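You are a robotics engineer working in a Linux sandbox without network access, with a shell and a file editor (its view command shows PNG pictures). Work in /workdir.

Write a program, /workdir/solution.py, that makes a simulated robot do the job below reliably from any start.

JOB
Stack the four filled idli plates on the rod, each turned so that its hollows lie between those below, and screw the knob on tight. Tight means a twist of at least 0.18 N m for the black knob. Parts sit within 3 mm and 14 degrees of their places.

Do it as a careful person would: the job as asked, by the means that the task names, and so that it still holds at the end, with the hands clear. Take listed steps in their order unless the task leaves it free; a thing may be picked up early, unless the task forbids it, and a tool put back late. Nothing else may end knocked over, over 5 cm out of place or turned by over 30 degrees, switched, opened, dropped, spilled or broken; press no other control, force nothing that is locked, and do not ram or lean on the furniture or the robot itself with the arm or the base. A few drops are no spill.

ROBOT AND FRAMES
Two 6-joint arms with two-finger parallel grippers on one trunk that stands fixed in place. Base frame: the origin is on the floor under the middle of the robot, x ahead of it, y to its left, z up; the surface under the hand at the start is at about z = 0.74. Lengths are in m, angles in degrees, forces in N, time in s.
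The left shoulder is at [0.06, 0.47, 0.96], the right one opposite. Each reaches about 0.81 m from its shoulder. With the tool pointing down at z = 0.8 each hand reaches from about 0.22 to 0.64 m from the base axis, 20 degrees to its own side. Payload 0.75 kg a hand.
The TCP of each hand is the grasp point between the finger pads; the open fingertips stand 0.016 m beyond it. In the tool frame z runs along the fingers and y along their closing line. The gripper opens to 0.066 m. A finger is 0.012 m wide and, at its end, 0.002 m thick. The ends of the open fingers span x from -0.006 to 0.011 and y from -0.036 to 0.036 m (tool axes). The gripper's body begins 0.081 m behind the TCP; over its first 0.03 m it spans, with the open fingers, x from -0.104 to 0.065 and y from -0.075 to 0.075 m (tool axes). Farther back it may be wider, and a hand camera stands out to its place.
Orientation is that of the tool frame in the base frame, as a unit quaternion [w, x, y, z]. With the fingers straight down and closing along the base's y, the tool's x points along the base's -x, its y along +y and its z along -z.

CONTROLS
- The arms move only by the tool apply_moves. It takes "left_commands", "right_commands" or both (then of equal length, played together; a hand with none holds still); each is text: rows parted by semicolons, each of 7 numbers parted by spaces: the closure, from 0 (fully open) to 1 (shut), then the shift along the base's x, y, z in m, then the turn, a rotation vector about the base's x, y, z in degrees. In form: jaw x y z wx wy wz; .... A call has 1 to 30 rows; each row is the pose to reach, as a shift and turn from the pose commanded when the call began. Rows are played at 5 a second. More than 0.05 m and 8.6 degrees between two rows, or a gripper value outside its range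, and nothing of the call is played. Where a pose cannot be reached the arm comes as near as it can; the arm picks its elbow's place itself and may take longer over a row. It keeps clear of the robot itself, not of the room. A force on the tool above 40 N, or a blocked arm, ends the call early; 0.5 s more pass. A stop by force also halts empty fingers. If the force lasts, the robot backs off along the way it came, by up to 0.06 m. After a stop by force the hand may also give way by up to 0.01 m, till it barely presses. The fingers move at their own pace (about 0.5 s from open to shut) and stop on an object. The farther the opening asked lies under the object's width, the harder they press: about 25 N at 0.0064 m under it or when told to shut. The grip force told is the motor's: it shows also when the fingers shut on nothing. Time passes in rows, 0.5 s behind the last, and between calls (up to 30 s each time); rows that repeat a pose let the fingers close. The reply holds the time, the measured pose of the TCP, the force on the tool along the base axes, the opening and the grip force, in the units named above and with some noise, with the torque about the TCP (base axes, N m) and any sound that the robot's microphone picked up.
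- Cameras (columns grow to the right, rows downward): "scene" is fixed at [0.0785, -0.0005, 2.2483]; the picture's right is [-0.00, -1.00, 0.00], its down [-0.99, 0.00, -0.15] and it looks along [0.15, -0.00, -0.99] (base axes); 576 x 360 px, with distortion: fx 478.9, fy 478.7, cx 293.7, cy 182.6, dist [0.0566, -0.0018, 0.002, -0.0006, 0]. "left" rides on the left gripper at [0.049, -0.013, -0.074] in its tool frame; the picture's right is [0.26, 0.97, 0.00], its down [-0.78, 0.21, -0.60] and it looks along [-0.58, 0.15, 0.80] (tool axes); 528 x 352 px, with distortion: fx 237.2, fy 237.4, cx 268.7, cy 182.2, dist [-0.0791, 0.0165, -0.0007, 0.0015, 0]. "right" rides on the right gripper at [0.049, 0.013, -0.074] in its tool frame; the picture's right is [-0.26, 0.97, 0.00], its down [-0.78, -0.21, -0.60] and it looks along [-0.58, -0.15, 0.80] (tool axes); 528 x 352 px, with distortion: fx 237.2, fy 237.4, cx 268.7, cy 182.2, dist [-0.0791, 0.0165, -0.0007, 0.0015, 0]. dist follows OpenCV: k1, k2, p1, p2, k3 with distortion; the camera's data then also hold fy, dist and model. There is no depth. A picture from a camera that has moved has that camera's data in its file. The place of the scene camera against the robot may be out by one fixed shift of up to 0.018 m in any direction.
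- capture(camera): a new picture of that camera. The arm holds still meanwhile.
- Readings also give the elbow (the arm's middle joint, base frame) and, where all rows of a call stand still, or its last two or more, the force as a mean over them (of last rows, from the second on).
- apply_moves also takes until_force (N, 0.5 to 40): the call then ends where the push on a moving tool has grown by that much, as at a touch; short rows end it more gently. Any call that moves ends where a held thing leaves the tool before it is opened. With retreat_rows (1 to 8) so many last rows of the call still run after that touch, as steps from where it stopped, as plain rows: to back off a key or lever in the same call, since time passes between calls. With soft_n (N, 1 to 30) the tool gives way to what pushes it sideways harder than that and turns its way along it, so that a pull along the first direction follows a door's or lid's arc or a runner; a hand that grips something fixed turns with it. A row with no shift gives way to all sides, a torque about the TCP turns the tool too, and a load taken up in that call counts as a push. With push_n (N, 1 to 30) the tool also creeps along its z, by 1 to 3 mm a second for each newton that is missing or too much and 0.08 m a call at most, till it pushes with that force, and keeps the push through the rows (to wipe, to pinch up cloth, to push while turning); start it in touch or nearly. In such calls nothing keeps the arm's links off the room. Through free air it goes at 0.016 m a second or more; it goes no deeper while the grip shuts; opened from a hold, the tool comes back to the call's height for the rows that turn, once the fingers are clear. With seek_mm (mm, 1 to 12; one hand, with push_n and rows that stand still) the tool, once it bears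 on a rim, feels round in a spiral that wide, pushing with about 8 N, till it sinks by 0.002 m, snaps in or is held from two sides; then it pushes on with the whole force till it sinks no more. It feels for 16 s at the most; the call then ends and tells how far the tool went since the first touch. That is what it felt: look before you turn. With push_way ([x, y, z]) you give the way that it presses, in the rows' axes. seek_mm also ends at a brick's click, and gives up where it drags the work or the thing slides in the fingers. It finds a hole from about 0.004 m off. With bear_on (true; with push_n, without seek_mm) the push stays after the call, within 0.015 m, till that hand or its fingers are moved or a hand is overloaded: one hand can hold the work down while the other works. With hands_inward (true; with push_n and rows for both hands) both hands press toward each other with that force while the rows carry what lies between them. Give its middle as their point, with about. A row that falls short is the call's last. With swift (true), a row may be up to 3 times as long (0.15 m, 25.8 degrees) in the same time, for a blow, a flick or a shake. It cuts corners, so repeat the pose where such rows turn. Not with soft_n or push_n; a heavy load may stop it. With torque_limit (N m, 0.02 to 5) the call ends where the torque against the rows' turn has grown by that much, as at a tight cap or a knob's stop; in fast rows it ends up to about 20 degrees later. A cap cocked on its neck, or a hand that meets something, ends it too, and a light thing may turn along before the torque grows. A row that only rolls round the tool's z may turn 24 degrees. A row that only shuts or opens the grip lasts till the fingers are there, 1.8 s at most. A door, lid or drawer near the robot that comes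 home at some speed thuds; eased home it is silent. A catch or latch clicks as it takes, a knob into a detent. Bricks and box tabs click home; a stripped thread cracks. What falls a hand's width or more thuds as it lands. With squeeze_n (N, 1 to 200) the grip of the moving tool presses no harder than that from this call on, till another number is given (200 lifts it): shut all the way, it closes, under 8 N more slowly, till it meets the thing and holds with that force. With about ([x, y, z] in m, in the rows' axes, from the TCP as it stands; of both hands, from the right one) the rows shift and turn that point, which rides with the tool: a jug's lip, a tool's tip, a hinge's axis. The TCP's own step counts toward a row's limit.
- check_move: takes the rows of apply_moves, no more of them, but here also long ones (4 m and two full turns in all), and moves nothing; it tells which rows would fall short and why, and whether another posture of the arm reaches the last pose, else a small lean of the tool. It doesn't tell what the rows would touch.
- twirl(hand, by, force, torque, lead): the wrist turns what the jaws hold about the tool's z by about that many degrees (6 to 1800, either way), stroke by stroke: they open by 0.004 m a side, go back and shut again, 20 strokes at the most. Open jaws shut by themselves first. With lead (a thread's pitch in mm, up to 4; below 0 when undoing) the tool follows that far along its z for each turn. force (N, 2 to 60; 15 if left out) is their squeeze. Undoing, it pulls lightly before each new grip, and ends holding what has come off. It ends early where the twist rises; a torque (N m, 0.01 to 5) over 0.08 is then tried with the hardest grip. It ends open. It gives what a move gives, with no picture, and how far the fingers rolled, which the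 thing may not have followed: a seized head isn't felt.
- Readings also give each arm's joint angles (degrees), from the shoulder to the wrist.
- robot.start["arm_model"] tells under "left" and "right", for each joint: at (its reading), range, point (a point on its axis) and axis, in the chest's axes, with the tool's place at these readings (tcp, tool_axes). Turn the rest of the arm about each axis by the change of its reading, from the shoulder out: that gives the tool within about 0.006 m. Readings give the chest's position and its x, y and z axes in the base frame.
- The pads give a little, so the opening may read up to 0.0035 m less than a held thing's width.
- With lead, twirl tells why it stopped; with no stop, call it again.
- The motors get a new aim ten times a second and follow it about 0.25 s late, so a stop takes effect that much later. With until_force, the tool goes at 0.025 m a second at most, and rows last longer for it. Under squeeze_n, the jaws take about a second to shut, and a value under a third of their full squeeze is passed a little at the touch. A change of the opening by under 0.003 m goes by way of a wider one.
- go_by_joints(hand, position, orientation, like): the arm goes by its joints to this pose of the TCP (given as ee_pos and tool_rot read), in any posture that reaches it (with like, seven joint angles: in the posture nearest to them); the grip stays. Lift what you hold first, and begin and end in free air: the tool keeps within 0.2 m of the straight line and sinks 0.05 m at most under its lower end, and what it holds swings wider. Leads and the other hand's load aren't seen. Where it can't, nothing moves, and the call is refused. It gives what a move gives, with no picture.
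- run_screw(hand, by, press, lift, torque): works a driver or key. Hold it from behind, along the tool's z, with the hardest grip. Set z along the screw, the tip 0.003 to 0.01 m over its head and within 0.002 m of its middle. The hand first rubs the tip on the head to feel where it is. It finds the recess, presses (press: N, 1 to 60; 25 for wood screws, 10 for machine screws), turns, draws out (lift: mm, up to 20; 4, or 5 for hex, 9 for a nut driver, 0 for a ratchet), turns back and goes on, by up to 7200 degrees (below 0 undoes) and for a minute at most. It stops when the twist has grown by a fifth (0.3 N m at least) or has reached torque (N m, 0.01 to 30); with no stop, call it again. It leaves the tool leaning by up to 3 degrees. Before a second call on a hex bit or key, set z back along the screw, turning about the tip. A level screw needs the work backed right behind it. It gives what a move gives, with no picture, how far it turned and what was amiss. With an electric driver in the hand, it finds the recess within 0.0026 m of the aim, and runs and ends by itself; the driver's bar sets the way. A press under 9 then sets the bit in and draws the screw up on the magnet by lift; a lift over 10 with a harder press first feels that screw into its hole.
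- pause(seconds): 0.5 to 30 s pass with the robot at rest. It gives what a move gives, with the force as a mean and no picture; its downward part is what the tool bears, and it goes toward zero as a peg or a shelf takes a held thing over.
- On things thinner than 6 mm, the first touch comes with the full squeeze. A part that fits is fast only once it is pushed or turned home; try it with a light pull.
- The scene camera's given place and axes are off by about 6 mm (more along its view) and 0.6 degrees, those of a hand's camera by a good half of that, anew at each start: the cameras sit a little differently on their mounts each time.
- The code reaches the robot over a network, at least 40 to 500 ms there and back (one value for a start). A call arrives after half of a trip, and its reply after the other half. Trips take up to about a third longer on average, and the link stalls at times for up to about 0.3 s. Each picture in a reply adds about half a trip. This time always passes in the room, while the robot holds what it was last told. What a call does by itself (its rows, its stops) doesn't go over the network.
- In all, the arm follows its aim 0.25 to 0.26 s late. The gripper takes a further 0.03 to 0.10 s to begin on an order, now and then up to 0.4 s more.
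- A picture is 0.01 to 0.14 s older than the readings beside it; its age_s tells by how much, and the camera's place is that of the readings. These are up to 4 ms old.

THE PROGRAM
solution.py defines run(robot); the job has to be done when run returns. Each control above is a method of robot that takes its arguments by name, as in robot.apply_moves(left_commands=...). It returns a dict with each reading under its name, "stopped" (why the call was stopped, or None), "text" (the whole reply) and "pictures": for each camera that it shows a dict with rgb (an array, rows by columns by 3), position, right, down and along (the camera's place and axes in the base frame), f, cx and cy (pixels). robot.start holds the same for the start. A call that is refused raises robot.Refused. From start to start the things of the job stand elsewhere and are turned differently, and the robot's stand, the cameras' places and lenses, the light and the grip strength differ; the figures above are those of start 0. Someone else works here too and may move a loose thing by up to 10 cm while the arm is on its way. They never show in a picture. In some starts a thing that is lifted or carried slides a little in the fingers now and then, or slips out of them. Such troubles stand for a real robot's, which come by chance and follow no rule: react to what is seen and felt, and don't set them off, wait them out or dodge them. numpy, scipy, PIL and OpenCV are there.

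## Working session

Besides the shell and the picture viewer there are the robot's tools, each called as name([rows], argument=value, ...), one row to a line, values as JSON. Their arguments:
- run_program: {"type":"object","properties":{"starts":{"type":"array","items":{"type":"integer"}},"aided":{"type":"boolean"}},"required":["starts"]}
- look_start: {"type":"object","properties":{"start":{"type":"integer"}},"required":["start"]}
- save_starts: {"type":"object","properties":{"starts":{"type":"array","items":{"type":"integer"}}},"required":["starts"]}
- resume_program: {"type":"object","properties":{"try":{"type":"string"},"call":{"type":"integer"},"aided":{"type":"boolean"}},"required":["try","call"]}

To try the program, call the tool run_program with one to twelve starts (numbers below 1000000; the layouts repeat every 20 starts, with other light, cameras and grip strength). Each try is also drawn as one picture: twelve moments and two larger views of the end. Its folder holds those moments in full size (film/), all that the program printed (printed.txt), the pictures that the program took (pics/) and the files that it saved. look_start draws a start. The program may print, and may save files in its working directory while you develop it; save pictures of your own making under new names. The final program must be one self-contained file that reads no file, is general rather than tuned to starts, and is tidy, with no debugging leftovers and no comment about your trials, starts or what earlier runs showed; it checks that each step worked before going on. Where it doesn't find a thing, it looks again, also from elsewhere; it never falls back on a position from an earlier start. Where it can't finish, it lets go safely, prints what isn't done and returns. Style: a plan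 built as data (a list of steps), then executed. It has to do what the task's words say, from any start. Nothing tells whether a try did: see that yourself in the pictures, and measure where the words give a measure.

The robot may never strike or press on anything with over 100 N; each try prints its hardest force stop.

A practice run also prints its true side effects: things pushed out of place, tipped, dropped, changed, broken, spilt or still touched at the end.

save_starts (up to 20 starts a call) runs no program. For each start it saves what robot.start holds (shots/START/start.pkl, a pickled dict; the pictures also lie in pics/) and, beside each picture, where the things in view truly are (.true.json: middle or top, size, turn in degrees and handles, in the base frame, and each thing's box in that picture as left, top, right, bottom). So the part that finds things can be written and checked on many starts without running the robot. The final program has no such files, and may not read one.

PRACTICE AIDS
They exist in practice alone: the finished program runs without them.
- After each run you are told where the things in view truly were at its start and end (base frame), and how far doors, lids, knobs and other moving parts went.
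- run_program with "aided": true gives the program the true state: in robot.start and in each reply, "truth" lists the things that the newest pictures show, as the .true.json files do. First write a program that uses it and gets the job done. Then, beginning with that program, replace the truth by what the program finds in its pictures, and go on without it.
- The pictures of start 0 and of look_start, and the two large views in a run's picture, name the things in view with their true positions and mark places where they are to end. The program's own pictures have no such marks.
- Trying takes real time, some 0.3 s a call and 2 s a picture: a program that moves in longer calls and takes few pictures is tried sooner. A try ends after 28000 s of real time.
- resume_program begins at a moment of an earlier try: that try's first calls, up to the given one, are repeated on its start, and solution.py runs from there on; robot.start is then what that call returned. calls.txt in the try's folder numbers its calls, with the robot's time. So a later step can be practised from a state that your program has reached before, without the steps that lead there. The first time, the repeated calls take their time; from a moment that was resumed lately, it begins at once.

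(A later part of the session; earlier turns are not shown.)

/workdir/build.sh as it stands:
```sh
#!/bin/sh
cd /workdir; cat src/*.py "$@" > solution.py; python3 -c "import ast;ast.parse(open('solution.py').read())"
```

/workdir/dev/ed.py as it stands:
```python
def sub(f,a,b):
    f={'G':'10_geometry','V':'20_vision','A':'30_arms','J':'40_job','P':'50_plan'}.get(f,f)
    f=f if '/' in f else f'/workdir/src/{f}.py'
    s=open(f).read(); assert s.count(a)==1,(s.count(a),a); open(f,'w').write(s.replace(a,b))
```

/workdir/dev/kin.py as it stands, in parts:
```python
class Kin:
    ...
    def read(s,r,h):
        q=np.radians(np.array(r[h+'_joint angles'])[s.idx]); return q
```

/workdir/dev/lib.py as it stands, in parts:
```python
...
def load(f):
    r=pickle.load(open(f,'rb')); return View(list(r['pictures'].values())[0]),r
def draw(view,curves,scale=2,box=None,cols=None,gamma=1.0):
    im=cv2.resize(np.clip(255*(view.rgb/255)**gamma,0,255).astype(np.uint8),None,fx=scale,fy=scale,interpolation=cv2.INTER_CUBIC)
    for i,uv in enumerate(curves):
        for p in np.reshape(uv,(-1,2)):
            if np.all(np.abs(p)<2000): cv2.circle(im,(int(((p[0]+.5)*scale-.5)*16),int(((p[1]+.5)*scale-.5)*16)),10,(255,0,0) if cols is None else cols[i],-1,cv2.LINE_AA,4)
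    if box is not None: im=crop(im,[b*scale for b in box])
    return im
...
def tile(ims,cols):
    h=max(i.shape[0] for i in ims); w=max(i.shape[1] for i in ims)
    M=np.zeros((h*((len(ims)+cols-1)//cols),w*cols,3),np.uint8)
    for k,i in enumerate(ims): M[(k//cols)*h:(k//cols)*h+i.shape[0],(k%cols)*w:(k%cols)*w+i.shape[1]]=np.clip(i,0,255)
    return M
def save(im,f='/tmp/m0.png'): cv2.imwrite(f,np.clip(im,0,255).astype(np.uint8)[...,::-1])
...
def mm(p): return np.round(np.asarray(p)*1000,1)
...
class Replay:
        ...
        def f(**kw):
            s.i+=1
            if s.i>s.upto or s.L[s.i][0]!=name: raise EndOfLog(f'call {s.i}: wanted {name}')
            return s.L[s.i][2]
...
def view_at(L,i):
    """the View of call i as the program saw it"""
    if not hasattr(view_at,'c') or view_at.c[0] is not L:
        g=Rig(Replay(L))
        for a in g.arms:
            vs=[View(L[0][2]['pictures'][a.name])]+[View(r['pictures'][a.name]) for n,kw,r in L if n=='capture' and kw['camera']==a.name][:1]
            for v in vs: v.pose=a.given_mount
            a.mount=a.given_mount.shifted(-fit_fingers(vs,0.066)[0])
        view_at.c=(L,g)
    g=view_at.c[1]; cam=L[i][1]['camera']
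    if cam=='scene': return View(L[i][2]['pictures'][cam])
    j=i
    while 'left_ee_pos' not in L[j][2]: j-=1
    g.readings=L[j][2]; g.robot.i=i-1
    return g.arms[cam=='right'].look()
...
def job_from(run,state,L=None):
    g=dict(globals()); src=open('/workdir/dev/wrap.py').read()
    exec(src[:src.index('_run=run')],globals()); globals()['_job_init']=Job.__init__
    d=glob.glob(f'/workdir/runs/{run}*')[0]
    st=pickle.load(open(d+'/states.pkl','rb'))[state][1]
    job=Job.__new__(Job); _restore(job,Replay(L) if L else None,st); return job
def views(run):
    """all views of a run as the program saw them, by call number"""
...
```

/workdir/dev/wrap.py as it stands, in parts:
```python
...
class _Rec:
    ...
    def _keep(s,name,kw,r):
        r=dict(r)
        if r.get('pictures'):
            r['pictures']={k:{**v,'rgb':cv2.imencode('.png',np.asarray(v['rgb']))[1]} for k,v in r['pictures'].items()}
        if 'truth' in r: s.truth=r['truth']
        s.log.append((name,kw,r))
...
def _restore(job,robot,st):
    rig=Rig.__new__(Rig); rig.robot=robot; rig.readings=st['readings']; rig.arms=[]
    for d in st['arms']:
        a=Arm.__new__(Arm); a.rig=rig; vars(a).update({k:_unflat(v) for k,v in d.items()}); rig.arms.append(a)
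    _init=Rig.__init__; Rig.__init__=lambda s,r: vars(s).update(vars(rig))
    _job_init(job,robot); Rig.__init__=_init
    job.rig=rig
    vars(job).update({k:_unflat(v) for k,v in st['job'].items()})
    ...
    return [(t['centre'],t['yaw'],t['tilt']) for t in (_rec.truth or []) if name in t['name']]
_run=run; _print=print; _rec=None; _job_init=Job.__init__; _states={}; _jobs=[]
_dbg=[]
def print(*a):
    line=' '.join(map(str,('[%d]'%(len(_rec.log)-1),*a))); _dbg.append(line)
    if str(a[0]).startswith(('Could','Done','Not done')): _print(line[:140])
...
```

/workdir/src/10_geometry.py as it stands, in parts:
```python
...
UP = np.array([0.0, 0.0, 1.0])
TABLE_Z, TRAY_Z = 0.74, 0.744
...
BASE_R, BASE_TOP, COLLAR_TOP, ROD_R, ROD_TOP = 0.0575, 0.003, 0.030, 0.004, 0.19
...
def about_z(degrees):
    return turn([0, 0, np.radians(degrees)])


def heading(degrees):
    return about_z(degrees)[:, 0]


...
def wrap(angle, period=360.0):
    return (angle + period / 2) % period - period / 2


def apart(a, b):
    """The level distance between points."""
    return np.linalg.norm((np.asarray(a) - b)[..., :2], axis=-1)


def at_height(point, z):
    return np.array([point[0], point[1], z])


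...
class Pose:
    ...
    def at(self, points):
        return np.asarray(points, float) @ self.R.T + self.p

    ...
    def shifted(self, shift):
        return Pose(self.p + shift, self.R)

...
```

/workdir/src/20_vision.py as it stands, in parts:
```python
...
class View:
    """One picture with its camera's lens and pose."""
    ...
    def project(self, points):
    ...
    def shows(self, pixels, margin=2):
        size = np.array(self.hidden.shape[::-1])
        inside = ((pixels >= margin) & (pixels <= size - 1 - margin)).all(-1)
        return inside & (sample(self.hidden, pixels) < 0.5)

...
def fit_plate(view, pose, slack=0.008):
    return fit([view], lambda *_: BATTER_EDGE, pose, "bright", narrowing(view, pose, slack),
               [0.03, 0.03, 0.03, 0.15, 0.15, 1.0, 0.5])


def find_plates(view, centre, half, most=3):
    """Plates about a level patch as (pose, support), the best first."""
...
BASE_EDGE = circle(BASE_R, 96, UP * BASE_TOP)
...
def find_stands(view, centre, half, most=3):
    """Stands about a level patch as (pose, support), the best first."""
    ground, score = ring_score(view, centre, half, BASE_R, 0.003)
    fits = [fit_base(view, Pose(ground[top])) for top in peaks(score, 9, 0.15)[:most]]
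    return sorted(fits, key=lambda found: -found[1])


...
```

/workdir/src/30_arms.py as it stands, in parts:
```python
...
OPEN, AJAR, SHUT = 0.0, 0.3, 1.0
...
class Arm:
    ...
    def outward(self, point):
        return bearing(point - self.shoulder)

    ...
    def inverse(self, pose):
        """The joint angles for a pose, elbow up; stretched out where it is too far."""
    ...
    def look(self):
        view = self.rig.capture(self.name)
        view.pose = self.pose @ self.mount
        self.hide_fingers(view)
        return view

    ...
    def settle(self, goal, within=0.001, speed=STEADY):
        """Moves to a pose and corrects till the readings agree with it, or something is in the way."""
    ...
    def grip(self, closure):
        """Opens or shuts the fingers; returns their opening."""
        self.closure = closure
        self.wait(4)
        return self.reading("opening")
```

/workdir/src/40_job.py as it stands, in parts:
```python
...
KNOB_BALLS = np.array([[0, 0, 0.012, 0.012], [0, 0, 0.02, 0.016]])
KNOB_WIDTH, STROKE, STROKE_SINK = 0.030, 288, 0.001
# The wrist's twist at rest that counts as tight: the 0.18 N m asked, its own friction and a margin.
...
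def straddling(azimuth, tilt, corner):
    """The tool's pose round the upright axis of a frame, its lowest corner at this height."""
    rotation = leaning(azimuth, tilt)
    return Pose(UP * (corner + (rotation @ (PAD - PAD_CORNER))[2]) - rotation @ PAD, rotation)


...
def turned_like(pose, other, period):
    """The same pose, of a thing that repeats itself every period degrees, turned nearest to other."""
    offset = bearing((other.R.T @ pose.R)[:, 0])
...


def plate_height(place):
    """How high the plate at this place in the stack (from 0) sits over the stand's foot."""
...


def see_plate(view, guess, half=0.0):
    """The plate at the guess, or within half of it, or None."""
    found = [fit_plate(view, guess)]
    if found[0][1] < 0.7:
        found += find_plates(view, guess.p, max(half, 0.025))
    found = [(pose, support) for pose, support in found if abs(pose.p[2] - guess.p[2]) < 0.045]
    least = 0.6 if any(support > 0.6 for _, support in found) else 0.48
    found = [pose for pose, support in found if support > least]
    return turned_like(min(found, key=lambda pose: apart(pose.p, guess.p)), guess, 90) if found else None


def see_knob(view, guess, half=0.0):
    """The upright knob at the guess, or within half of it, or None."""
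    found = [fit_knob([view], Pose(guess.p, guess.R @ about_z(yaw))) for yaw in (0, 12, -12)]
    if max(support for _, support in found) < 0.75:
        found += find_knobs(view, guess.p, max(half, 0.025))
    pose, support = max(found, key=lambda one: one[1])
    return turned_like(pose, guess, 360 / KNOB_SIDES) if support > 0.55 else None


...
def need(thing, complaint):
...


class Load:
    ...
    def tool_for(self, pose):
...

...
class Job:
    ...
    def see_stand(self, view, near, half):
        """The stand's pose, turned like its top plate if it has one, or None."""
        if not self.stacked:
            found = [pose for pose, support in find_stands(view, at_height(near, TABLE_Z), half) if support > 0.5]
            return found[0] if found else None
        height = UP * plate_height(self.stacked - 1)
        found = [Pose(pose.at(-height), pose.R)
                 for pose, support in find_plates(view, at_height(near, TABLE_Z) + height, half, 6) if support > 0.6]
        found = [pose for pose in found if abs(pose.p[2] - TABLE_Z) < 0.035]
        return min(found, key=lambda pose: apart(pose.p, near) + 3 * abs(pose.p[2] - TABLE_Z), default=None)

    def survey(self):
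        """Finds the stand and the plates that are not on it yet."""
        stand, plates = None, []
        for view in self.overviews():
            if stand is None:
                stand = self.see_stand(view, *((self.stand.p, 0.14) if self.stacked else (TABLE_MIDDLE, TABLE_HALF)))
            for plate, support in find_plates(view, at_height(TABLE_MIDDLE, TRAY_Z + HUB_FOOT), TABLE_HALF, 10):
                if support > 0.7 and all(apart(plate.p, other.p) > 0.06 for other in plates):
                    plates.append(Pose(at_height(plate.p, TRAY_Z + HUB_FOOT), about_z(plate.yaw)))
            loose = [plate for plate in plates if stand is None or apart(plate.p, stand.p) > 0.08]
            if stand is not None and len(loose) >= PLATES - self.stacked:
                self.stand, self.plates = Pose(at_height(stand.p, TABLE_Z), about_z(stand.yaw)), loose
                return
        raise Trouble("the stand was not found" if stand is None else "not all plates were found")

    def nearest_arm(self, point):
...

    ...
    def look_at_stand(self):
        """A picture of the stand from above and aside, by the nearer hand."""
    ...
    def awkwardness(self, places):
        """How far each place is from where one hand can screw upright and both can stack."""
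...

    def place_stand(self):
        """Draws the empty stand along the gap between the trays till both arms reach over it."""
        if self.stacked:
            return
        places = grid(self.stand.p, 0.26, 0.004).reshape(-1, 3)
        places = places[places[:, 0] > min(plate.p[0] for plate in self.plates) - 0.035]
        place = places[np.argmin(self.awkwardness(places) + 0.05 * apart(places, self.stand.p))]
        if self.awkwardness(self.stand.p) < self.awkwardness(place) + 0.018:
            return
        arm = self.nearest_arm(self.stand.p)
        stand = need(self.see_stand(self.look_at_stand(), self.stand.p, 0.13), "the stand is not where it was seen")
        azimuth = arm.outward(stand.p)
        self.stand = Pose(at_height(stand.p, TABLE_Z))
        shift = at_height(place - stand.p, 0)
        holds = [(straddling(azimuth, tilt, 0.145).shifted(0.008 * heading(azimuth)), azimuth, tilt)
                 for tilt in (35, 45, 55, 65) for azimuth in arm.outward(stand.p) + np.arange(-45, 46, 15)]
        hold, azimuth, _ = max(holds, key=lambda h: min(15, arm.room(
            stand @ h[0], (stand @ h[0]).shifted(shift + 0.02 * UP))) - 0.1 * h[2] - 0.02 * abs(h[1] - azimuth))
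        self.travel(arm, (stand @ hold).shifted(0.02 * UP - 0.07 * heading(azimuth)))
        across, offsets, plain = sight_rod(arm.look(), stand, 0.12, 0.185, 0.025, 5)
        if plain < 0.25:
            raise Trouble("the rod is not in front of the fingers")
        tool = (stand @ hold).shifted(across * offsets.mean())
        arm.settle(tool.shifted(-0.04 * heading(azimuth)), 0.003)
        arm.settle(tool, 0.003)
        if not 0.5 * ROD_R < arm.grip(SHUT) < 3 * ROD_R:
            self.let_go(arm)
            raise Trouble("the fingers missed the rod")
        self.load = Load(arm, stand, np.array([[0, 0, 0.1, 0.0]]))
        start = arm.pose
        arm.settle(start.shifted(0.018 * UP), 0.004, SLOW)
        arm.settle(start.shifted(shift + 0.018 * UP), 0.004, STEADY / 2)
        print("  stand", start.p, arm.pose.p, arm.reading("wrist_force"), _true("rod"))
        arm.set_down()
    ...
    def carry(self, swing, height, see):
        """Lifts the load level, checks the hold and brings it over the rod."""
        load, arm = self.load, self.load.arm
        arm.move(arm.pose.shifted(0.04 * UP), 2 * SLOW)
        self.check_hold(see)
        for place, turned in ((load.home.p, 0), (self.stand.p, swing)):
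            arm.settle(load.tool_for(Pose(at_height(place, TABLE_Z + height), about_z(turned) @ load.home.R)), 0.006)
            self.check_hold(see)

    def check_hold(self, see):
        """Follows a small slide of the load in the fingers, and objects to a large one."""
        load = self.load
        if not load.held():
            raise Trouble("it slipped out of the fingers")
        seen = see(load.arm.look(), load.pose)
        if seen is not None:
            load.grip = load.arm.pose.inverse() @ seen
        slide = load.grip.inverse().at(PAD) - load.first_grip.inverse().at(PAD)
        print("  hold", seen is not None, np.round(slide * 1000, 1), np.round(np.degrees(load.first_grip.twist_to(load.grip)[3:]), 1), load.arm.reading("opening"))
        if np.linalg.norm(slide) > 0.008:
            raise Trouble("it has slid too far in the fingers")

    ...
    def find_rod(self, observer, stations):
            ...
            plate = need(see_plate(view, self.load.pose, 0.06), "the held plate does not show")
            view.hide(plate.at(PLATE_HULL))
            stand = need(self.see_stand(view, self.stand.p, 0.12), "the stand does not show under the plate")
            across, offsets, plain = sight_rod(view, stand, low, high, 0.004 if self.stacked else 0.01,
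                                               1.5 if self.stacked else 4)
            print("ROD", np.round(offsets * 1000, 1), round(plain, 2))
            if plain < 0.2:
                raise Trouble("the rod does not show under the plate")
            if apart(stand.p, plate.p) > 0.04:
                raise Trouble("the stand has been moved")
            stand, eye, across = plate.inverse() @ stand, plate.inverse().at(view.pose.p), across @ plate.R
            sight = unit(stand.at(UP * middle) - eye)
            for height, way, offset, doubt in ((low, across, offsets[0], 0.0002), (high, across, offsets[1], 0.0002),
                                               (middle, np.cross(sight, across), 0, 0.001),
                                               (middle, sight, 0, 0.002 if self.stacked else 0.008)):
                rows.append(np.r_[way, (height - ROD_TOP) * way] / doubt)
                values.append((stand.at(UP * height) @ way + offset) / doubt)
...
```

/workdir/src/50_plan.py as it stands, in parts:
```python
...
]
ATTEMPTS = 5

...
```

View /tmp/m0.png

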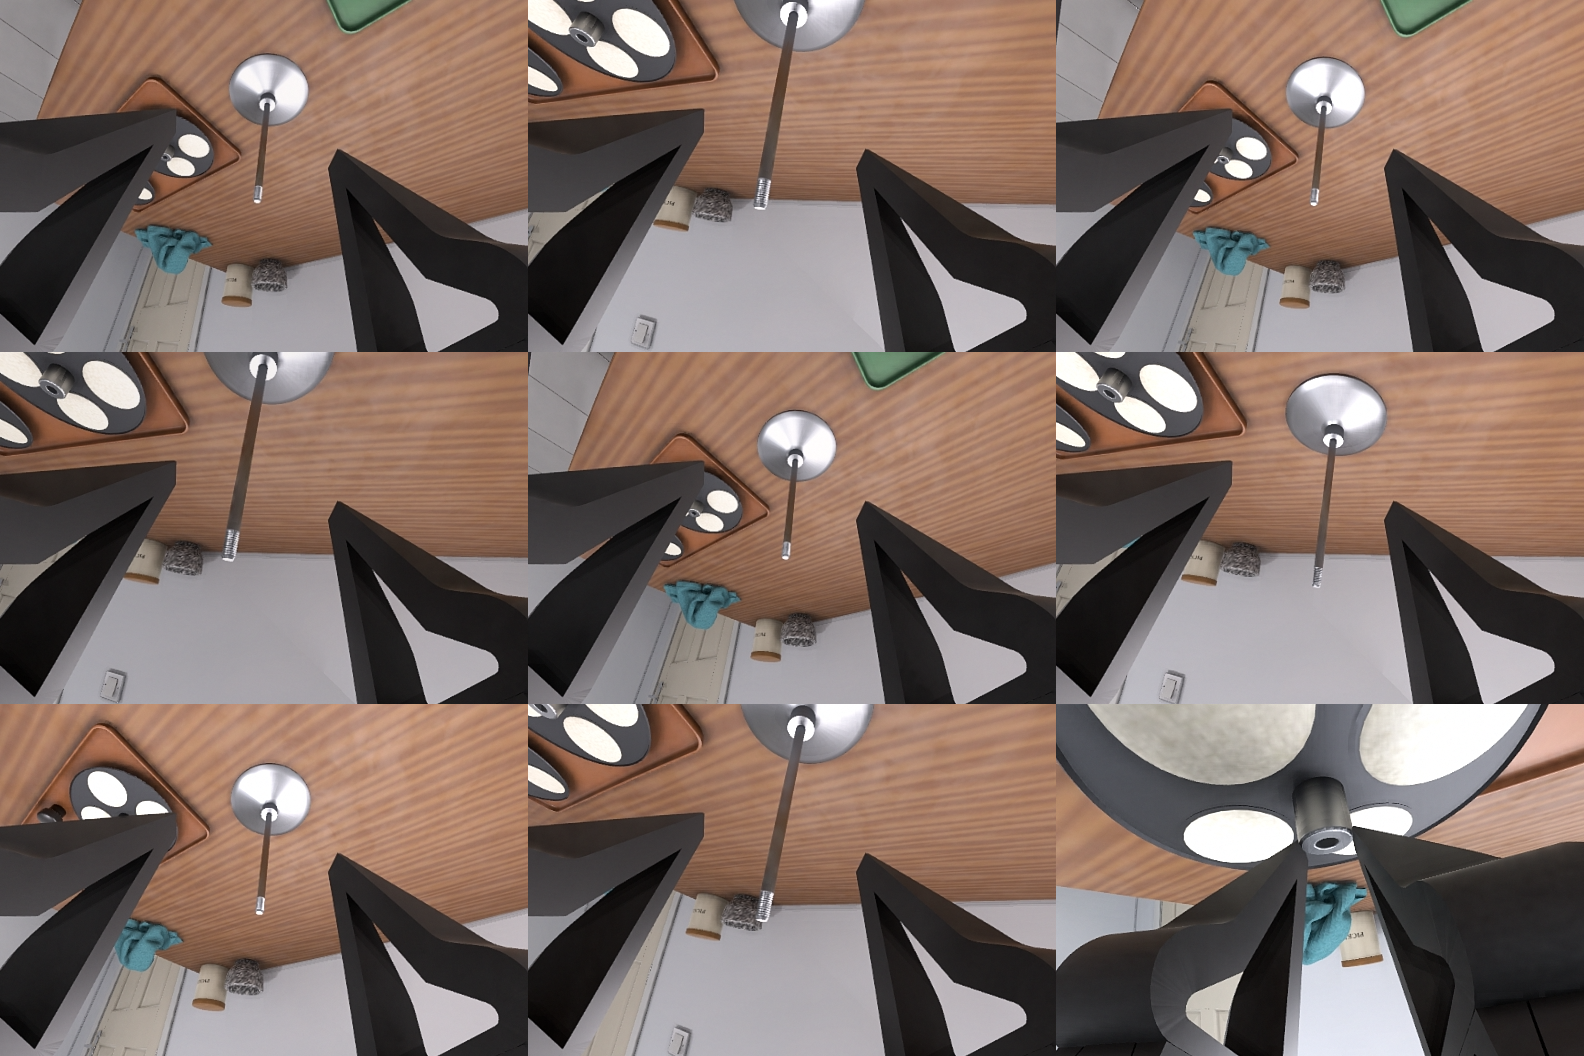

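```bash
cd /workdir; cat > /tmp/t7.py <<'E'
exec(open('/workdir/dev/lib.py').read())
import pickle
cases=[]
def grip_before(V,c):
    v=V[c]; f=find_plates(v,at_height(v.tool.p,0.758),0.04)
    return v.tool.inverse()@f[0][0]
L,V,job=views('019_start3')
for c,h,o in ((53,58,60),(116,121,123),(151,156,158),(191,196,198)):
    g=grip_before(V,c); cases.append((f's3 {o}',V[o],V[h].tool@g))
L,V,job=views('019_start6')
g=grip_before(V,319)
for i in (321,323): cases.append((f's6 {i}',V[i],V[i].tool@g))
for name,v,guess in cases:
    print(name,'direct',round(fit_plate(v,guess)[1],2))
    for dz in (-0.03,-0.015,0,0.015,0.03):
        t=time.time(); f=find_plates(v,guess.p+dz*UP,0.06); print('   ',dz,[(mm(p.p-guess.p),round(p.tilt),round(s,2)) for p,s in f],round(time.time()-t,2))
pickle.dump(cases,open('/tmp/cases.pkl','wb'))
for run in glob.glob('runs/01[189]_start*'):
    L=pickle.load(open(run+'/log.pkl','rb')); print(run,[min(r['left_opening'],r['right_opening']) for (n,kw,r),(n0,kw0,r0) in zip(L[1:70],L) if 'left_opening' in r and min(r['left_opening'],r['right_opening'])<0.01 and min(r0.get('left_opening',1),r0.get('right_opening',1))>0.01])
E
python3 /tmp/t7.py
```

```text
Traceback (most recent call last):
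  File "/tmp/t7.py", line 9, in <module>
    g=grip_before(V,c); cases.append((f's3 {o}',V[o],V[h].tool@g))
  File "/tmp/t7.py", line 5, in grip_before
    v=V[c]; f=find_plates(v,at_height(v.tool.p,0.758),0.04)
      ~^^^
KeyError: 53
```

```bash
cd /workdir; sed -i 's/    v=V\[c\]; f=find/    v=V[max(k for k in V if k<=c)]; f=find/; s/(53,58,60),(116,121,123),(151,156,158),(191,196,198)/(52,58,60),(115,121,123),(150,156,158),(190,196,198)/' /tmp/t7.py; python3 /tmp/t7.py
```

```text
s3 60 direct 0.15
    -0.03 [(array([ 14.2, -14.2, -20.2]), 8, np.float64(0.75))] 0.18
    -0.015 [(array([-44.3, -46.4, -12.8]), 8, np.float64(0.55)), (array([-18. ,  46.8, -17.8]), 8, np.float64(0.44))] 0.18
    0 [(array([-46.8, -63.8,  -4.4]), 4, np.float64(0.22)), (array([-31.4, 119. ,  -6.8]), 9, np.float64(0.19))] 0.21
    0.015 [(array([-49.6, -71.4,  -0.2]), 4, np.float64(0.22))] 0.09
    0.03 [] 0.04
s3 123 direct 0.17
    -0.03 [(array([ 12.8, -14.4, -21.2]), 8, np.float64(0.78)), (array([-15.9, 163.7, -38.6]), 2, np.float64(0.19))] 0.18
    -0.015 [(array([ 12.7, -14.4, -21.1]), 8, np.float64(0.78)), (array([ 28. , 101.7, -13.7]), 3, np.float64(0.13))] 0.21
    0 [(array([-48.8, -64.1,  -6.2]), 6, np.float64(0.2)), (array([-31. , 120. , -10.1]), 6, np.float64(0.19))] 0.18
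    0.015 [] 0.04
    0.03 [] 0.04
s3 158 direct 0.23
    -0.03 [(array([ 13.2, -14.9, -20.2]), 8, np.float64(0.7)), (array([ 24.3, 110.2, -36.1]), 2, np.float64(0.2))] 0.19
    -0.015 [(array([ 13.2, -15. , -20.1]), 8, np.float64(0.7)), (array([ -8.7,  65.6, -16.6]), 5, np.float64(0.22))] 0.19
    0 [(array([-47. , -62.8,  -6.2]), 5, np.float64(0.23)), (array([-18.9,  53. ,  -7.7]), 3, np.float64(0.22)), (array([-29.1, 144.1,   3. ]), 13, np.float64(0.17))] 0.27
    0.015 [(array([-47.5, -63.5,  -5.7]), 5, np.float64(0.23))] 0.13
    0.03 [] 0.06
s3 198 direct 0.2
    -0.03 [(array([ 13.3, -14.4, -20.1]), 8, np.float64(0.73)), (array([ 36.4, 118.4, -38.5]), 2, np.float64(0.21))] 0.27
    -0.015 [(array([ 13.2, -14.4, -20.1]), 8, np.float64(0.74)), (array([ -6.9,  68.5, -17.3]), 5, np.float64(0.22))] 0.27
    0 [(array([-46.9, -61.5,  -6.5]), 5, np.float64(0.23)), (array([-14.4,  61.6, -11.4]), 2, np.float64(0.19))] 0.27
    0.015 [(array([-48.3, -65.6,  -4.2]), 4, np.float64(0.17))] 0.09
    0.03 [] 0.04
s6 321 direct 0.07
    -0.03 [(array([  1.4,  -0.5, -14.3]), 1, np.float64(0.88)), (array([ 52.9,  65.7, -21.6]), 5, np.float64(0.25))] 0.18
    -0.015 [(array([  1.4,  -0.5, -14.3]), 1, np.float64(0.88)), (array([  2. , -98. , -14.1]), 1, np.float64(0.3))] 0.23
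    0 [(array([-40.3,  -3.3,  -2.1]), 5, np.float64(0.23)), (array([ -5.4, -93.1,  -0.7]), 9, np.float64(0.19)), (array([ 3. , 87.1, -0.2]), 3, np.float64(0.1))] 0.24
    0.015 [] 0.04
    0.03 [(array([143.9, -70.2,  31.1]), 6, np.float64(0.15))] 0.09
s6 323 direct 0.07
    -0.03 [(array([  1.5,  -0.5, -14.3]), 1, np.float64(0.82)), (array([  -6.5, -108.7,  -25. ]), 5, np.float64(0.25))] 0.19
    -0.015 [(array([  1.5,  -0.5, -14.3]), 1, np.float64(0.82)), (array([  0.1, -97.8, -14.2]), 1, np.float64(0.29))] 0.22
    0 [(array([24.3,  6.3,  3.5]), 6, np.float64(0.3))] 0.19
    0.015 [] 0.04
    0.03 [] 0.04
runs/018_start2 [0.0038]
runs/019_start5 [0.0075, 0.0077]
runs/019_start8 [0.0035]
runs/019_start6 [0.0014, 0.0017, 0.0021]
runs/018_start0 [0.0041]
runs/011_start4 [0.0054]
runs/019_start7 [0.0052]
runs/011_start0 [0.0031]
runs/019_start10 [0.0053]
runs/018_start1 [0.0052]
runs/011_start9 [0.0076]
runs/019_start3 [0.0038]
```

```bash
cd /workdir; python3 - <<'E'
exec(open('/workdir/dev/ed.py').read())
s=open('src/40_job.py').read()
a=s.index('def see_plate('); b=s.index('def see_knob(')
s=s[:a]+'''def see_plate(view, guess, half=0.025):
    """The plate at the guess, or within half of it, or None."""
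    pose, support = fit_plate(view, guess)
    found = [(pose, support + 0.1)]
    for rise in (0, -0.015, 0.015, -0.03, 0.03):
        if max(support for _, support in found) > 0.75:
            break
        found += [(pose, support) for pose, support in find_plates(view, guess.p + rise * UP, half, 5)
                  if apart(pose.p, guess.p) < half + 0.04 and abs(pose.p[2] - guess.p[2]) < 0.045]
    pose, support = max(found, key=lambda one: one[1] - apart(one[0].p, guess.p))
    return turned_like(pose, guess, 90) if support > 0.6 else None


'''+s[b:]
a=s.index('        height = UP * plate_height(self.stacked - 1)\n        found = [Pose(pose.at(-height)'); b=s.index('    def survey(')
s=s[:a]+'''        height = UP * plate_height(self.stacked - 1)
        plate = see_plate(view, Pose(at_height(near, TABLE_Z) + height, self.stand.R), half)
        return plate and plate @ Pose(-height)

'''+s[b:]
open('src/40_job.py','w').write(s)
sub('J','''        height = UP * plate_height(self.stacked - 1)
        plate = need(see_plate(view, self.stand.shifted(height), 0.11), "the top plate does not show")
        self.stand = Pose(at_height(plate.p, TABLE_Z), about_z(plate.yaw))
        return plate @ Pose(-height)
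''','''        stand = need(self.see_stand(view, self.stand.p, 0.11), "the top plate does not show")
        self.stand = Pose(at_height(stand.at(UP * plate_height(self.stacked - 1)), TABLE_Z), about_z(stand.yaw))
        return stand
''')
sub('J','''        if self.awkwardness(self.stand.p) < self.awkwardness(place) + 0.018:
            return
        arm = self.nearest_arm(self.stand.p)
        stand = need(self.see_stand(self.look_at_stand(), self.stand.p, 0.13), "the stand is not where it was seen")
        azimuth = arm.outward(stand.p)
        self.stand = Pose(at_height(stand.p, TABLE_Z))
        shift = at_height(place - stand.p, 0)
        holds = [(straddling(azimuth, tilt, 0.145).shifted(0.008 * heading(azimuth)), azimuth, tilt)''','''        if self.awkwardness(self.stand.p) < self.awkwardness(place) + 0.018:
            return
        arm, shift = self.nearest_arm(self.stand.p), place - self.stand.p
        stand = need(self.see_stand(self.look_at_stand(), self.stand.p, 0.06), "the stand is not where it was seen")
        self.stand, azimuth = Pose(at_height(stand.p, TABLE_Z)), arm.outward(stand.p)
        holds = [(straddling(azimuth, tilt, 0.145).shifted(0.004 * heading(azimuth)), azimuth, tilt)''')
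sub('J','if not 0.5 * ROD_R < arm.grip(SHUT) < 3 * ROD_R:','if not 0.0007 < arm.grip(SHUT) < 3 * ROD_R:')
sub('J','if apart(stand.p, plate.p) > 0.04:','if apart(stand.at(UP * ROD_TOP), plate.p) > 0.06:')
sub('J','''        self.check_hold(see)
        for place, turned in ((load.home.p, 0), (self.stand.p, swing)):
            arm.settle(load.tool_for(Pose(at_height(place, TABLE_Z + height), about_z(turned) @ load.home.R)), 0.006)
            self.check_hold(see)

    def check_hold(self, see):''','''        self.check_hold(see, 0.006)
        for place, turned in ((load.home.p, 0), (self.stand.p, swing)):
            arm.settle(load.tool_for(Pose(at_height(place, TABLE_Z + height), about_z(turned) @ load.home.R)), 0.006)
            self.check_hold(see, 0.011)

    def check_hold(self, see, most):''')
sub('J','if np.linalg.norm(slide) > 0.008:','if np.linalg.norm(slide) > most:')
sub('J','0.030, 288, 0.001','0.030, 288, 0.0015')
sub('P','ATTEMPTS = 5','ATTEMPTS = 8')
E
cat > /tmp/t8.py <<'E'
exec(open('/workdir/dev/lib.py').read())
for name,v,guess in pickle.load(open('/tmp/cases.pkl','rb')):
    t=time.time(); p=see_plate(v,guess,0.06 if 's3' in name else 0.025); print(name,p and mm(p.p-guess.p),round(time.time()-t,2))
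E
python3 /tmp/t8.py; ./build.sh dev/wrap.py
```

```text
s3 60 [ 14.2 -14.2 -20.2] 1.56
s3 123 [ 12.7 -14.4 -21.1] 0.9
s3 158 [ 13.2 -14.9 -20.2] 1.47
s3 198 [ 13.2 -14.4 -20.1] 1.49
s6 321 [  1.4  -0.5 -14.3] 0.99
s6 323 [  1.5  -0.5 -14.3] 0.99
```

run_program(starts=[3,11,12,13,14,15,16,17], aided=true)

```text
start 3: the program ran to its end; ended at 1052 s after 581 calls; force stops 0; side effects: none; picture: runs/020_start3/film.png
truly, at the start (base frame, m): idli stand rod middle [0.499, 0.069, 0.835], turned -91.0 degrees; idli plate middle [0.435, 0.506, 0.762], turned 177.0 degrees; idli plate middle [0.45, 0.295, 0.762], turned 122.0 degrees; idli plate middle [0.498, -0.119, 0.762], turned 150.0 degrees; idli plate middle [0.486, -0.318, 0.762], turned 108.0 degrees; black knob middle [0.42, -0.214, 0.76], turned 87.0 degrees; long brown tray middle [0.492, -0.219, 0.746], turned -93.0 degrees; long green tray middle [0.45, 0.395, 0.746], turned -90.0 degrees
truly, at the end (base frame, m): idli stand rod middle [0.408, 0.06, 0.835], turned -177.0 degrees; idli plate middle [0.407, 0.059, 0.824], turned -5.0 degrees; idli plate middle [0.407, 0.06, 0.788], turned 40.0 degrees; idli plate middle [0.407, 0.06, 0.86], turned 128.0 degrees; idli plate middle [0.407, 0.059, 0.896], turned -7.0 degrees; black knob middle [0.408, 0.06, 0.93], turned 19.0 degrees
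[62] Could not stack plate 1: the held plate does not show.
[581] Done: the plates are stacked and the knob is tight.

start 11: the program ran to its end; ended at 754 s after 494 calls; force stops 0; side effects: none; picture: runs/020_start11/film.png
truly, at the start (base frame, m): idli stand rod middle [0.419, -0.005, 0.835], turned -163.0 degrees; idli plate middle [0.376, 0.396, 0.762], turned 105.0 degrees; idli plate middle [0.392, 0.197, 0.762], turned 127.0 degrees; idli plate middle [0.458, -0.225, 0.762], turned 147.0 degrees; idli plate middle [0.437, -0.424, 0.762], turned 105.0 degrees; black knob middle [0.376, -0.318, 0.76], turned 84.0 degrees; long brown tray middle [0.448, -0.325, 0.746], turned -96.0 degrees; long green tray middle [0.384, 0.297, 0.746], turned -85.0 degrees
truly, at the end (base frame, m): idli stand rod middle [0.333, -0.05, 0.835], turned 123.0 degrees; idli plate middle [0.333, -0.051, 0.824], turned -6.0 degrees; idli plate middle [0.333, -0.051, 0.788], turned 40.0 degrees; idli plate middle [0.333, -0.051, 0.86], turned 129.0 degrees; idli plate middle [0.333, -0.051, 0.896], turned -6.0 degrees; black knob middle [0.333, -0.05, 0.93], turned 72.0 degrees; long green tray middle [0.384, 0.297, 0.746], turned -85.0 degrees; long brown tray middle [0.448, -0.325, 0.746], turned -96.0 degrees
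[18] Could not bring the stand within reach: the rod is not in front of the fingers.
[494] Done: the plates are stacked and the knob is tight.

start 12: the program ran to its end; ended at 885 s after 520 calls; force stops 0; side effects: none; picture: runs/020_start12/film.png
truly, at the start (base frame, m): idli stand rod middle [0.532, 0.031, 0.835], turned -107.0 degrees; idli plate middle [0.424, 0.463, 0.762], turned 97.0 degrees; idli plate middle [0.413, 0.264, 0.762], turned 119.0 degrees; idli plate middle [0.456, -0.169, 0.762], turned 159.0 degrees; idli plate middle [0.478, -0.368, 0.762], turned 117.0 degrees; black knob middle [0.396, -0.277, 0.76], turned 96.0 degrees; long green tray middle [0.419, 0.364, 0.746], turned -93.0 degrees; long brown tray middle [0.467, -0.269, 0.746], turned -84.0 degrees
truly, at the end (base frame, m): idli stand rod middle [0.366, 0.095, 0.835], turned -149.0 degrees; idli plate middle [0.366, 0.094, 0.824], turned 35.0 degrees; idli plate middle [0.366, 0.094, 0.788], turned 80.0 degrees; idli plate middle [0.366, 0.095, 0.86], turned 170.0 degrees; idli plate middle [0.366, 0.095, 0.896], turned 34.0 degrees; black knob middle [0.366, 0.095, 0.93], turned -20.0 degrees; long green tray middle [0.419, 0.364, 0.746], turned -93.0 degrees
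[520] Done: the plates are stacked and the knob is tight.

start 13: the program ran to its end; ended at 720 s after 502 calls; force stops 0; side effects: none; picture: runs/020_start13/film.png
truly, at the start (base frame, m): idli stand rod middle [0.479, 0.154, 0.835], turned -83.0 degrees; idli plate middle [0.339, 0.554, 0.762], turned 97.0 degrees; idli plate middle [0.329, 0.354, 0.762], turned 119.0 degrees; idli plate middle [0.373, -0.043, 0.762], turned 155.0 degrees; idli plate middle [0.382, -0.243, 0.762], turned 113.0 degrees; black knob middle [0.305, -0.146, 0.76], turned 92.0 degrees; long brown tray middle [0.377, -0.143, 0.746], turned -88.0 degrees; long green tray middle [0.334, 0.454, 0.746], turned -93.0 degrees
truly, at the end (base frame, m): idli stand rod middle [0.283, 0.129, 0.835], turned -131.0 degrees; idli plate middle [0.283, 0.128, 0.824], turned -62.0 degrees; idli plate middle [0.282, 0.128, 0.788], turned 73.0 degrees; idli plate middle [0.283, 0.129, 0.86], turned 162.0 degrees; idli plate middle [0.283, 0.129, 0.896], turned 117.0 degrees; black knob middle [0.283, 0.129, 0.93], turned -40.0 degrees; long green tray middle [0.334, 0.454, 0.746], turned -93.0 degrees; long brown tray middle [0.377, -0.143, 0.746], turned -88.0 degrees
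[502] Done: the plates are stacked and the knob is tight.

start 14: the program ran to its end; ended at 198 s after 83 calls; force stops 0; side effects: none; picture: runs/020_start14/film.png
truly, at the start (base frame, m): idli stand rod middle [0.473, -0.064, 0.835], turned -64.0 degrees; idli plate middle [0.344, 0.362, 0.762], turned 101.0 degrees; idli plate middle [0.347, 0.162, 0.762], turned 123.0 degrees; idli plate middle [0.359, -0.289, 0.762], turned 145.0 degrees; idli plate middle [0.33, -0.487, 0.762], turned 103.0 degrees; black knob middle [0.274, -0.378, 0.76], turned 82.0 degrees; long brown tray middle [0.345, -0.388, 0.746], turned -98.0 degrees; long green tray middle [0.346, 0.262, 0.746], turned -89.0 degrees
truly, at the end (base frame, m): idli stand rod middle [0.376, -0.054, 0.835], turned -64.0 degrees; idli plate middle [0.344, 0.362, 0.762], turned 101.0 degrees; idli plate middle [0.347, 0.162, 0.762], turned 123.0 degrees; idli plate middle [0.359, -0.289, 0.762], turned 145.0 degrees; idli plate middle [0.33, -0.487, 0.762], turned 103.0 degrees; black knob middle [0.274, -0.378, 0.76], turned 82.0 degrees; long green tray middle [0.346, 0.262, 0.746], turned -89.0 degrees; long brown tray middle [0.345, -0.388, 0.746], turned -98.0 degrees
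[40] Could not stack plate 1: it has been moved.
[46] Could not stack plate 1: it has been moved.
[52] Could not stack plate 1: it has been moved.
[58] Could not stack plate 1: it has been moved.
[64] Could not stack plate 1: it has been moved.
[70] Could not stack plate 1: it has been moved.
[76] Could not stack plate 1: it has been moved.
[82] Could not stack plate 1: it has been moved.
[83] Not done: stack plate 1; stack plate 2; stack plate 3; stack plate 4; set the knob on the rod; screw the knob tight; look the work over

start 15: the program ran to its end; ended at 893 s after 464 calls; force stops 0; side effects: none; picture: runs/020_start15/film.png
truly, at the start (base frame, m): idli stand rod middle [0.415, 0.021, 0.835], turned -95.0 degrees; idli plate middle [0.328, 0.462, 0.762], turned 102.0 degrees; idli plate middle [0.336, 0.262, 0.762], turned 124.0 degrees; idli plate middle [0.391, -0.181, 0.762], turned 152.0 degrees; idli plate middle [0.386, -0.381, 0.762], turned 110.0 degrees; black knob middle [0.317, -0.28, 0.76], turned 89.0 degrees; long brown tray middle [0.389, -0.281, 0.746], turned -91.0 degrees; long green tray middle [0.332, 0.362, 0.746], turned -88.0 degrees
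truly, at the end (base frame, m): idli stand rod middle [0.361, 0.06, 0.835], turned -109.0 degrees; idli plate middle [0.362, 0.06, 0.824], turned 5.0 degrees; idli plate middle [0.361, 0.059, 0.788], turned 140.0 degrees; idli plate middle [0.361, 0.06, 0.86], turned 139.0 degrees; idli plate middle [0.361, 0.059, 0.896], turned 91.0 degrees; black knob middle [0.361, 0.06, 0.93], turned -9.0 degrees; long green tray middle [0.332, 0.362, 0.746], turned -88.0 degrees; long brown tray middle [0.389, -0.281, 0.746], turned -91.0 degrees
[464] Done: the plates are stacked and the knob is tight.

start 16: the program ran to its end; ended at 776 s after 499 calls; force stops 0; side effects: none; picture: runs/020_start16/film.png
truly, at the start (base frame, m): idli stand rod middle [0.442, 0.089, 0.835], turned -98.0 degrees; idli plate middle [0.368, 0.492, 0.762], turned 99.0 degrees; idli plate middle [0.364, 0.292, 0.762], turned 121.0 degrees; idli plate middle [0.394, -0.116, 0.762], turned 173.0 degrees; idli plate middle [0.471, -0.318, 0.762], turned 112.0 degrees; black knob middle [0.36, -0.235, 0.76], turned 110.0 degrees; long brown tray middle [0.428, -0.21, 0.746], turned -70.0 degrees; long green tray middle [0.366, 0.392, 0.746], turned -91.0 degrees
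truly, at the end (base frame, m): idli stand rod middle [0.35, 0.059, 0.835], turned 2.0 degrees; idli plate middle [0.35, 0.059, 0.824], turned 99.0 degrees; idli plate middle [0.35, 0.06, 0.788], turned -127.0 degrees; idli plate middle [0.35, 0.06, 0.86], turned -36.0 degrees; idli plate middle [0.35, 0.059, 0.896], turned -172.0 degrees; black knob middle [0.35, 0.059, 0.93], turned -104.0 degrees; long green tray middle [0.366, 0.392, 0.746], turned -91.0 degrees; long brown tray middle [0.428, -0.21, 0.746], turned -70.0 degrees
[499] Done: the plates are stacked and the knob is tight.

start 17: the program ran to its end; ended at 111 s after 53 calls; force stops 0; side effects: none; picture: runs/020_start17/film.png
truly, at the start (base frame, m): idli stand rod middle [0.489, 0.025, 0.835], turned -86.0 degrees; idli plate middle [0.379, 0.429, 0.762], turned 96.0 degrees; idli plate middle [0.366, 0.23, 0.762], turned 118.0 degrees; idli plate middle [0.415, -0.197, 0.762], turned 163.0 degrees; idli plate middle [0.451, -0.394, 0.762], turned 121.0 degrees; black knob middle [0.362, -0.309, 0.76], turned 100.0 degrees; long brown tray middle [0.433, -0.296, 0.746], turned -80.0 degrees; long green tray middle [0.373, 0.33, 0.746], turned -94.0 degrees
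truly, at the end (base frame, m): idli stand rod middle [0.489, 0.025, 0.835], turned -86.0 degrees; idli plate middle [0.379, 0.429, 0.762], turned 96.0 degrees; idli plate middle [0.366, 0.23, 0.762], turned 118.0 degrees; idli plate middle [0.415, -0.197, 0.762], turned 163.0 degrees; idli plate middle [0.451, -0.394, 0.762], turned 121.0 degrees; black knob middle [0.362, -0.309, 0.76], turned 100.0 degrees; long green tray middle [0.373, 0.33, 0.746], turned -94.0 degrees; long brown tray middle [0.433, -0.296, 0.746], turned -80.0 degrees
[18] Could not bring the stand within reach: the rod is not in front of the fingers.
[24] Could not bring the stand within reach: the rod is not in front of the fingers.
[28] Could not bring the stand within reach: the stand is not where it was seen.
[34] Could not bring the stand within reach: the rod is not in front of the fingers.
[38] Could not bring the stand within reach: the stand is not where it was seen.
[42] Could not bring the stand within reach: the stand is not where it was seen.
[48] Could not bring the stand within reach: the rod is not in front of the fingers.
[52] Could not bring the stand within reach: the stand is not where it was seen.
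[53] Not done: bring the stand within reach; stack plate 1; stack plate 2; stack plate 3; stack plate 4; set the knob on the rod; screw the
```

```bash
cd /workdir; cat > /tmp/t9.py <<'E'
exec(open('/workdir/dev/lib.py').read())
ims=[]
L,V,job=views('020_start14')
for i in (38,40):
    v=V[i]; f=find_plates(v,np.array([0.347,0.162,0.758]),0.05); print(14,i,[(mm(p.p),round(p.tilt,1),round(s,2)) for p,s in f], mm(v.tool.p), np.degrees(job.arms[0].inverse(v.tool)).round())
L,V,job=views('020_start17')
print(job.stand.p)
for i in [k for k in V if 13<k<30 and V[k].camera!='scene']:
    v=V[i]; f=find_stands(v,np.array([0.489,0.025,0.74]),0.06); print(17,i,[(mm(p.p),round(s,2)) for p,s in f])
    ims.append(draw(v,[v.project(f[0][0].at(BASE_EDGE[0]))] if f else [],1))
L,V,job=views('020_start3')
ims.append(V[62].rgb); print([k for k in V if 50<k<63])
save(tile(ims,3))
E
python3 /tmp/t9.py
```

```text
14 38 [(array([338.6, 169.1, 757.6]), np.float64(3.8), np.float64(1.0))] [317.2 179.1 896.6] [-48.  13. 105.  -0.  62.  15.]
14 40 [(array([372.6, 166.2, 769.5]), np.float64(4.2), np.float64(0.89))] [327.4 247.8 823.4] [-13.  21. 137. -86.  53. 147.]
[0.49 0.03 0.74]
17 16 [(array([475.4,   9.8, 732.4]), np.float64(0.56)), (array([473.1, -59.6, 746.8]), np.float64(0.32)), (array([415.6,  29.9, 738.6]), np.float64(0.06))]
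17 18 [(array([486.8,  19.9, 732.8]), np.float64(0.75)), (array([491.1, -34.3, 751.8]), np.float64(0.2)), (array([547. , -62.6, 745.9]), np.float64(0.17))]
17 22 [(array([476.2,   9.5, 733.6]), np.float64(0.55)), (array([473.4, -60.5, 747.1]), np.float64(0.31)), (array([414.9,  22.2, 741.2]), np.float64(0.11))]
17 24 [(array([487.3,  21.3, 733.2]), np.float64(0.73)), (array([490.9, -33.1, 752.8]), np.float64(0.21)), (array([544.6, -59.4, 749. ]), np.float64(0.18))]
17 28 [(array([473.1, -59.4, 747.8]), np.float64(0.3)), (array([472.2,  10. , 741.5]), np.float64(0.26)), (array([415.4,  19.4, 739.8]), np.float64(0.15))]
[52, 54, 56, 58, 60, 62]
```

View /tmp/m0.png

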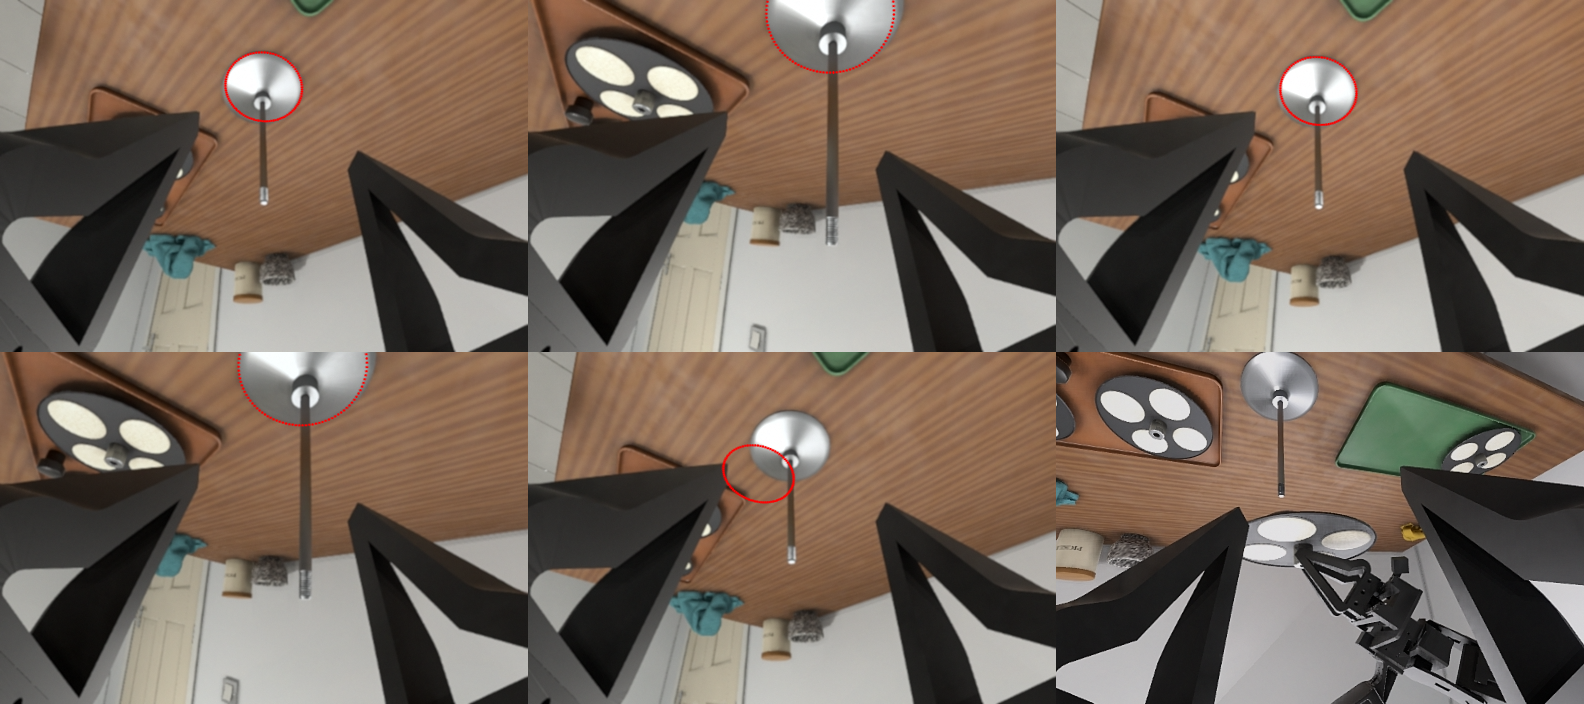

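```bash
cd /workdir; cat > /tmp/t10.py <<'E'
exec(open('/workdir/dev/lib.py').read())
import re
out=[]
for run in sorted(glob.glob('runs/01[89]_start*')+glob.glob('runs/020_start*')):
    name=os.path.basename(run); L,V,job=views(name+'/../'+name) if 0 else (None,None,None)
    L=pickle.load(open(run+'/log.pkl','rb'))[:75]
    for n,kw,r in L:
        for v in (r.get('pictures') or {}).values(): v['rgb']=cv2.imdecode(v['rgb'],cv2.IMREAD_COLOR)
    st=pickle.load(open(run+'/states.pkl','rb'))['end'][1]
    src=open('/workdir/dev/wrap.py').read(); exec(src[:src.index('_run=run')]); _job_init=Job.__init__
    job=Job.__new__(Job); _restore(job,Replay(L),st); job.rig.readings=L[0][2]; k=0
    for i,(n,kw,r) in enumerate(L):
        if 'left_ee_pos' in r: job.rig.readings=r
        if n=='capture' and i>8:
            c=kw['camera']; job.rig.robot.i=i-1
            v=View(r['pictures'][c]) if c=='scene' else job.arms[c=='right'].look()
            t=[t for t in r.get('truth',[]) if 'rod' in t['name']]
            if not t: continue
            p=at_height(t[0]['centre'],TABLE_Z)
            if c=='scene' or (v.shows(v.project(p[None]),10)[0] and apart(p,v.pose.p)<0.3):
                if c=='scene' and i>10: continue
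                out.append((name,i,c,r['pictures'][c],v.pose.p,v.pose.R,v.hidden>0.5,p))
pickle.dump(out,open('/tmp/stands.pkl','wb')); print(len(out))
E
python3 /tmp/t10.py
cat > /tmp/t11.py <<'E'
exec(open('/workdir/dev/lib.py').read())
def cases():
    for name,i,c,pic,p,R,h,t in pickle.load(open('/tmp/stands.pkl','rb')):
        v=View(pic); v.pose=Pose(p,R); v.hidden=h.astype(np.float32); yield name,i,c,v,t
if __name__=='__main__':
  res={}
  for w in (1.0,0.3,0.12):
    row=[]
    for name,i,c,v,t in cases():
        m=v.tone.mean(2,keepdims=True); v.tone=(v.tone-m)*(1 if w==1 else 2)+w*m
        f=find_stands(v,t,0.06); row.append((f[0][1] if f and apart(f[0][0].p,t)<0.045 else 0, max([s for p,s in f if apart(p.p,t)>0.045],default=0)))
        res.setdefault((name,i,c),[]).append(round(row[-1][0],2))
    row=np.array(row); print(w,np.percentile(row[:,0],[0,5,10,25,50]).round(2),'false',np.percentile(row[:,1],[90,100]).round(2))
  for k,r in res.items():
    if min(r)<0.6: print(k,np.array(r))
E
python3 /tmp/t11.py
```

```text
123
1.0 [0.   0.   0.07 0.68 0.81] false [0.46 0.78]
0.3 [0.   0.   0.63 0.89 0.98] false [0.25 1.  ]
0.12 [0.   0.   0.61 0.89 0.98] false [0.2  0.36]
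('018_start0', 49, 'left') [0 0 0]
('018_start0', 51, 'left') [0.52 0.   0.  ]
('018_start0', 55, 'left') [0 0 0]
('019_start10', 43, 'left') [0.34 0.61 0.59]
('019_start10', 45, 'left') [0.   0.56 0.56]
('019_start10', 47, 'left') [0 0 0]
('019_start10', 51, 'left') [0 0 0]
('020_start12', 43, 'left') [0 0 0]
('020_start12', 45, 'left') [0 0 0]
('020_start12', 51, 'left') [0 0 0]
('020_start12', 55, 'left') [0.   0.17 0.  ]
('020_start15', 48, 'left') [0 0 0]
('020_start15', 52, 'left') [0 0 0]
('020_start17', 16, 'left') [0.56 0.78 0.77]
('020_start17', 22, 'left') [0.55 0.79 0.83]
('020_start17', 28, 'left') [0.   0.71 0.74]
('020_start17', 32, 'left') [0.56 0.74 0.75]
('020_start17', 38, 'left') [0.38 0.74 0.77]
('020_start17', 42, 'left') [0.52 0.79 0.82]
('020_start17', 46, 'left') [0.   0.76 0.8 ]
('020_start17', 52, 'left') [0.38 0.75 0.77]
('020_start3', 62, 'right') [0.46 0.81 0.84]
```

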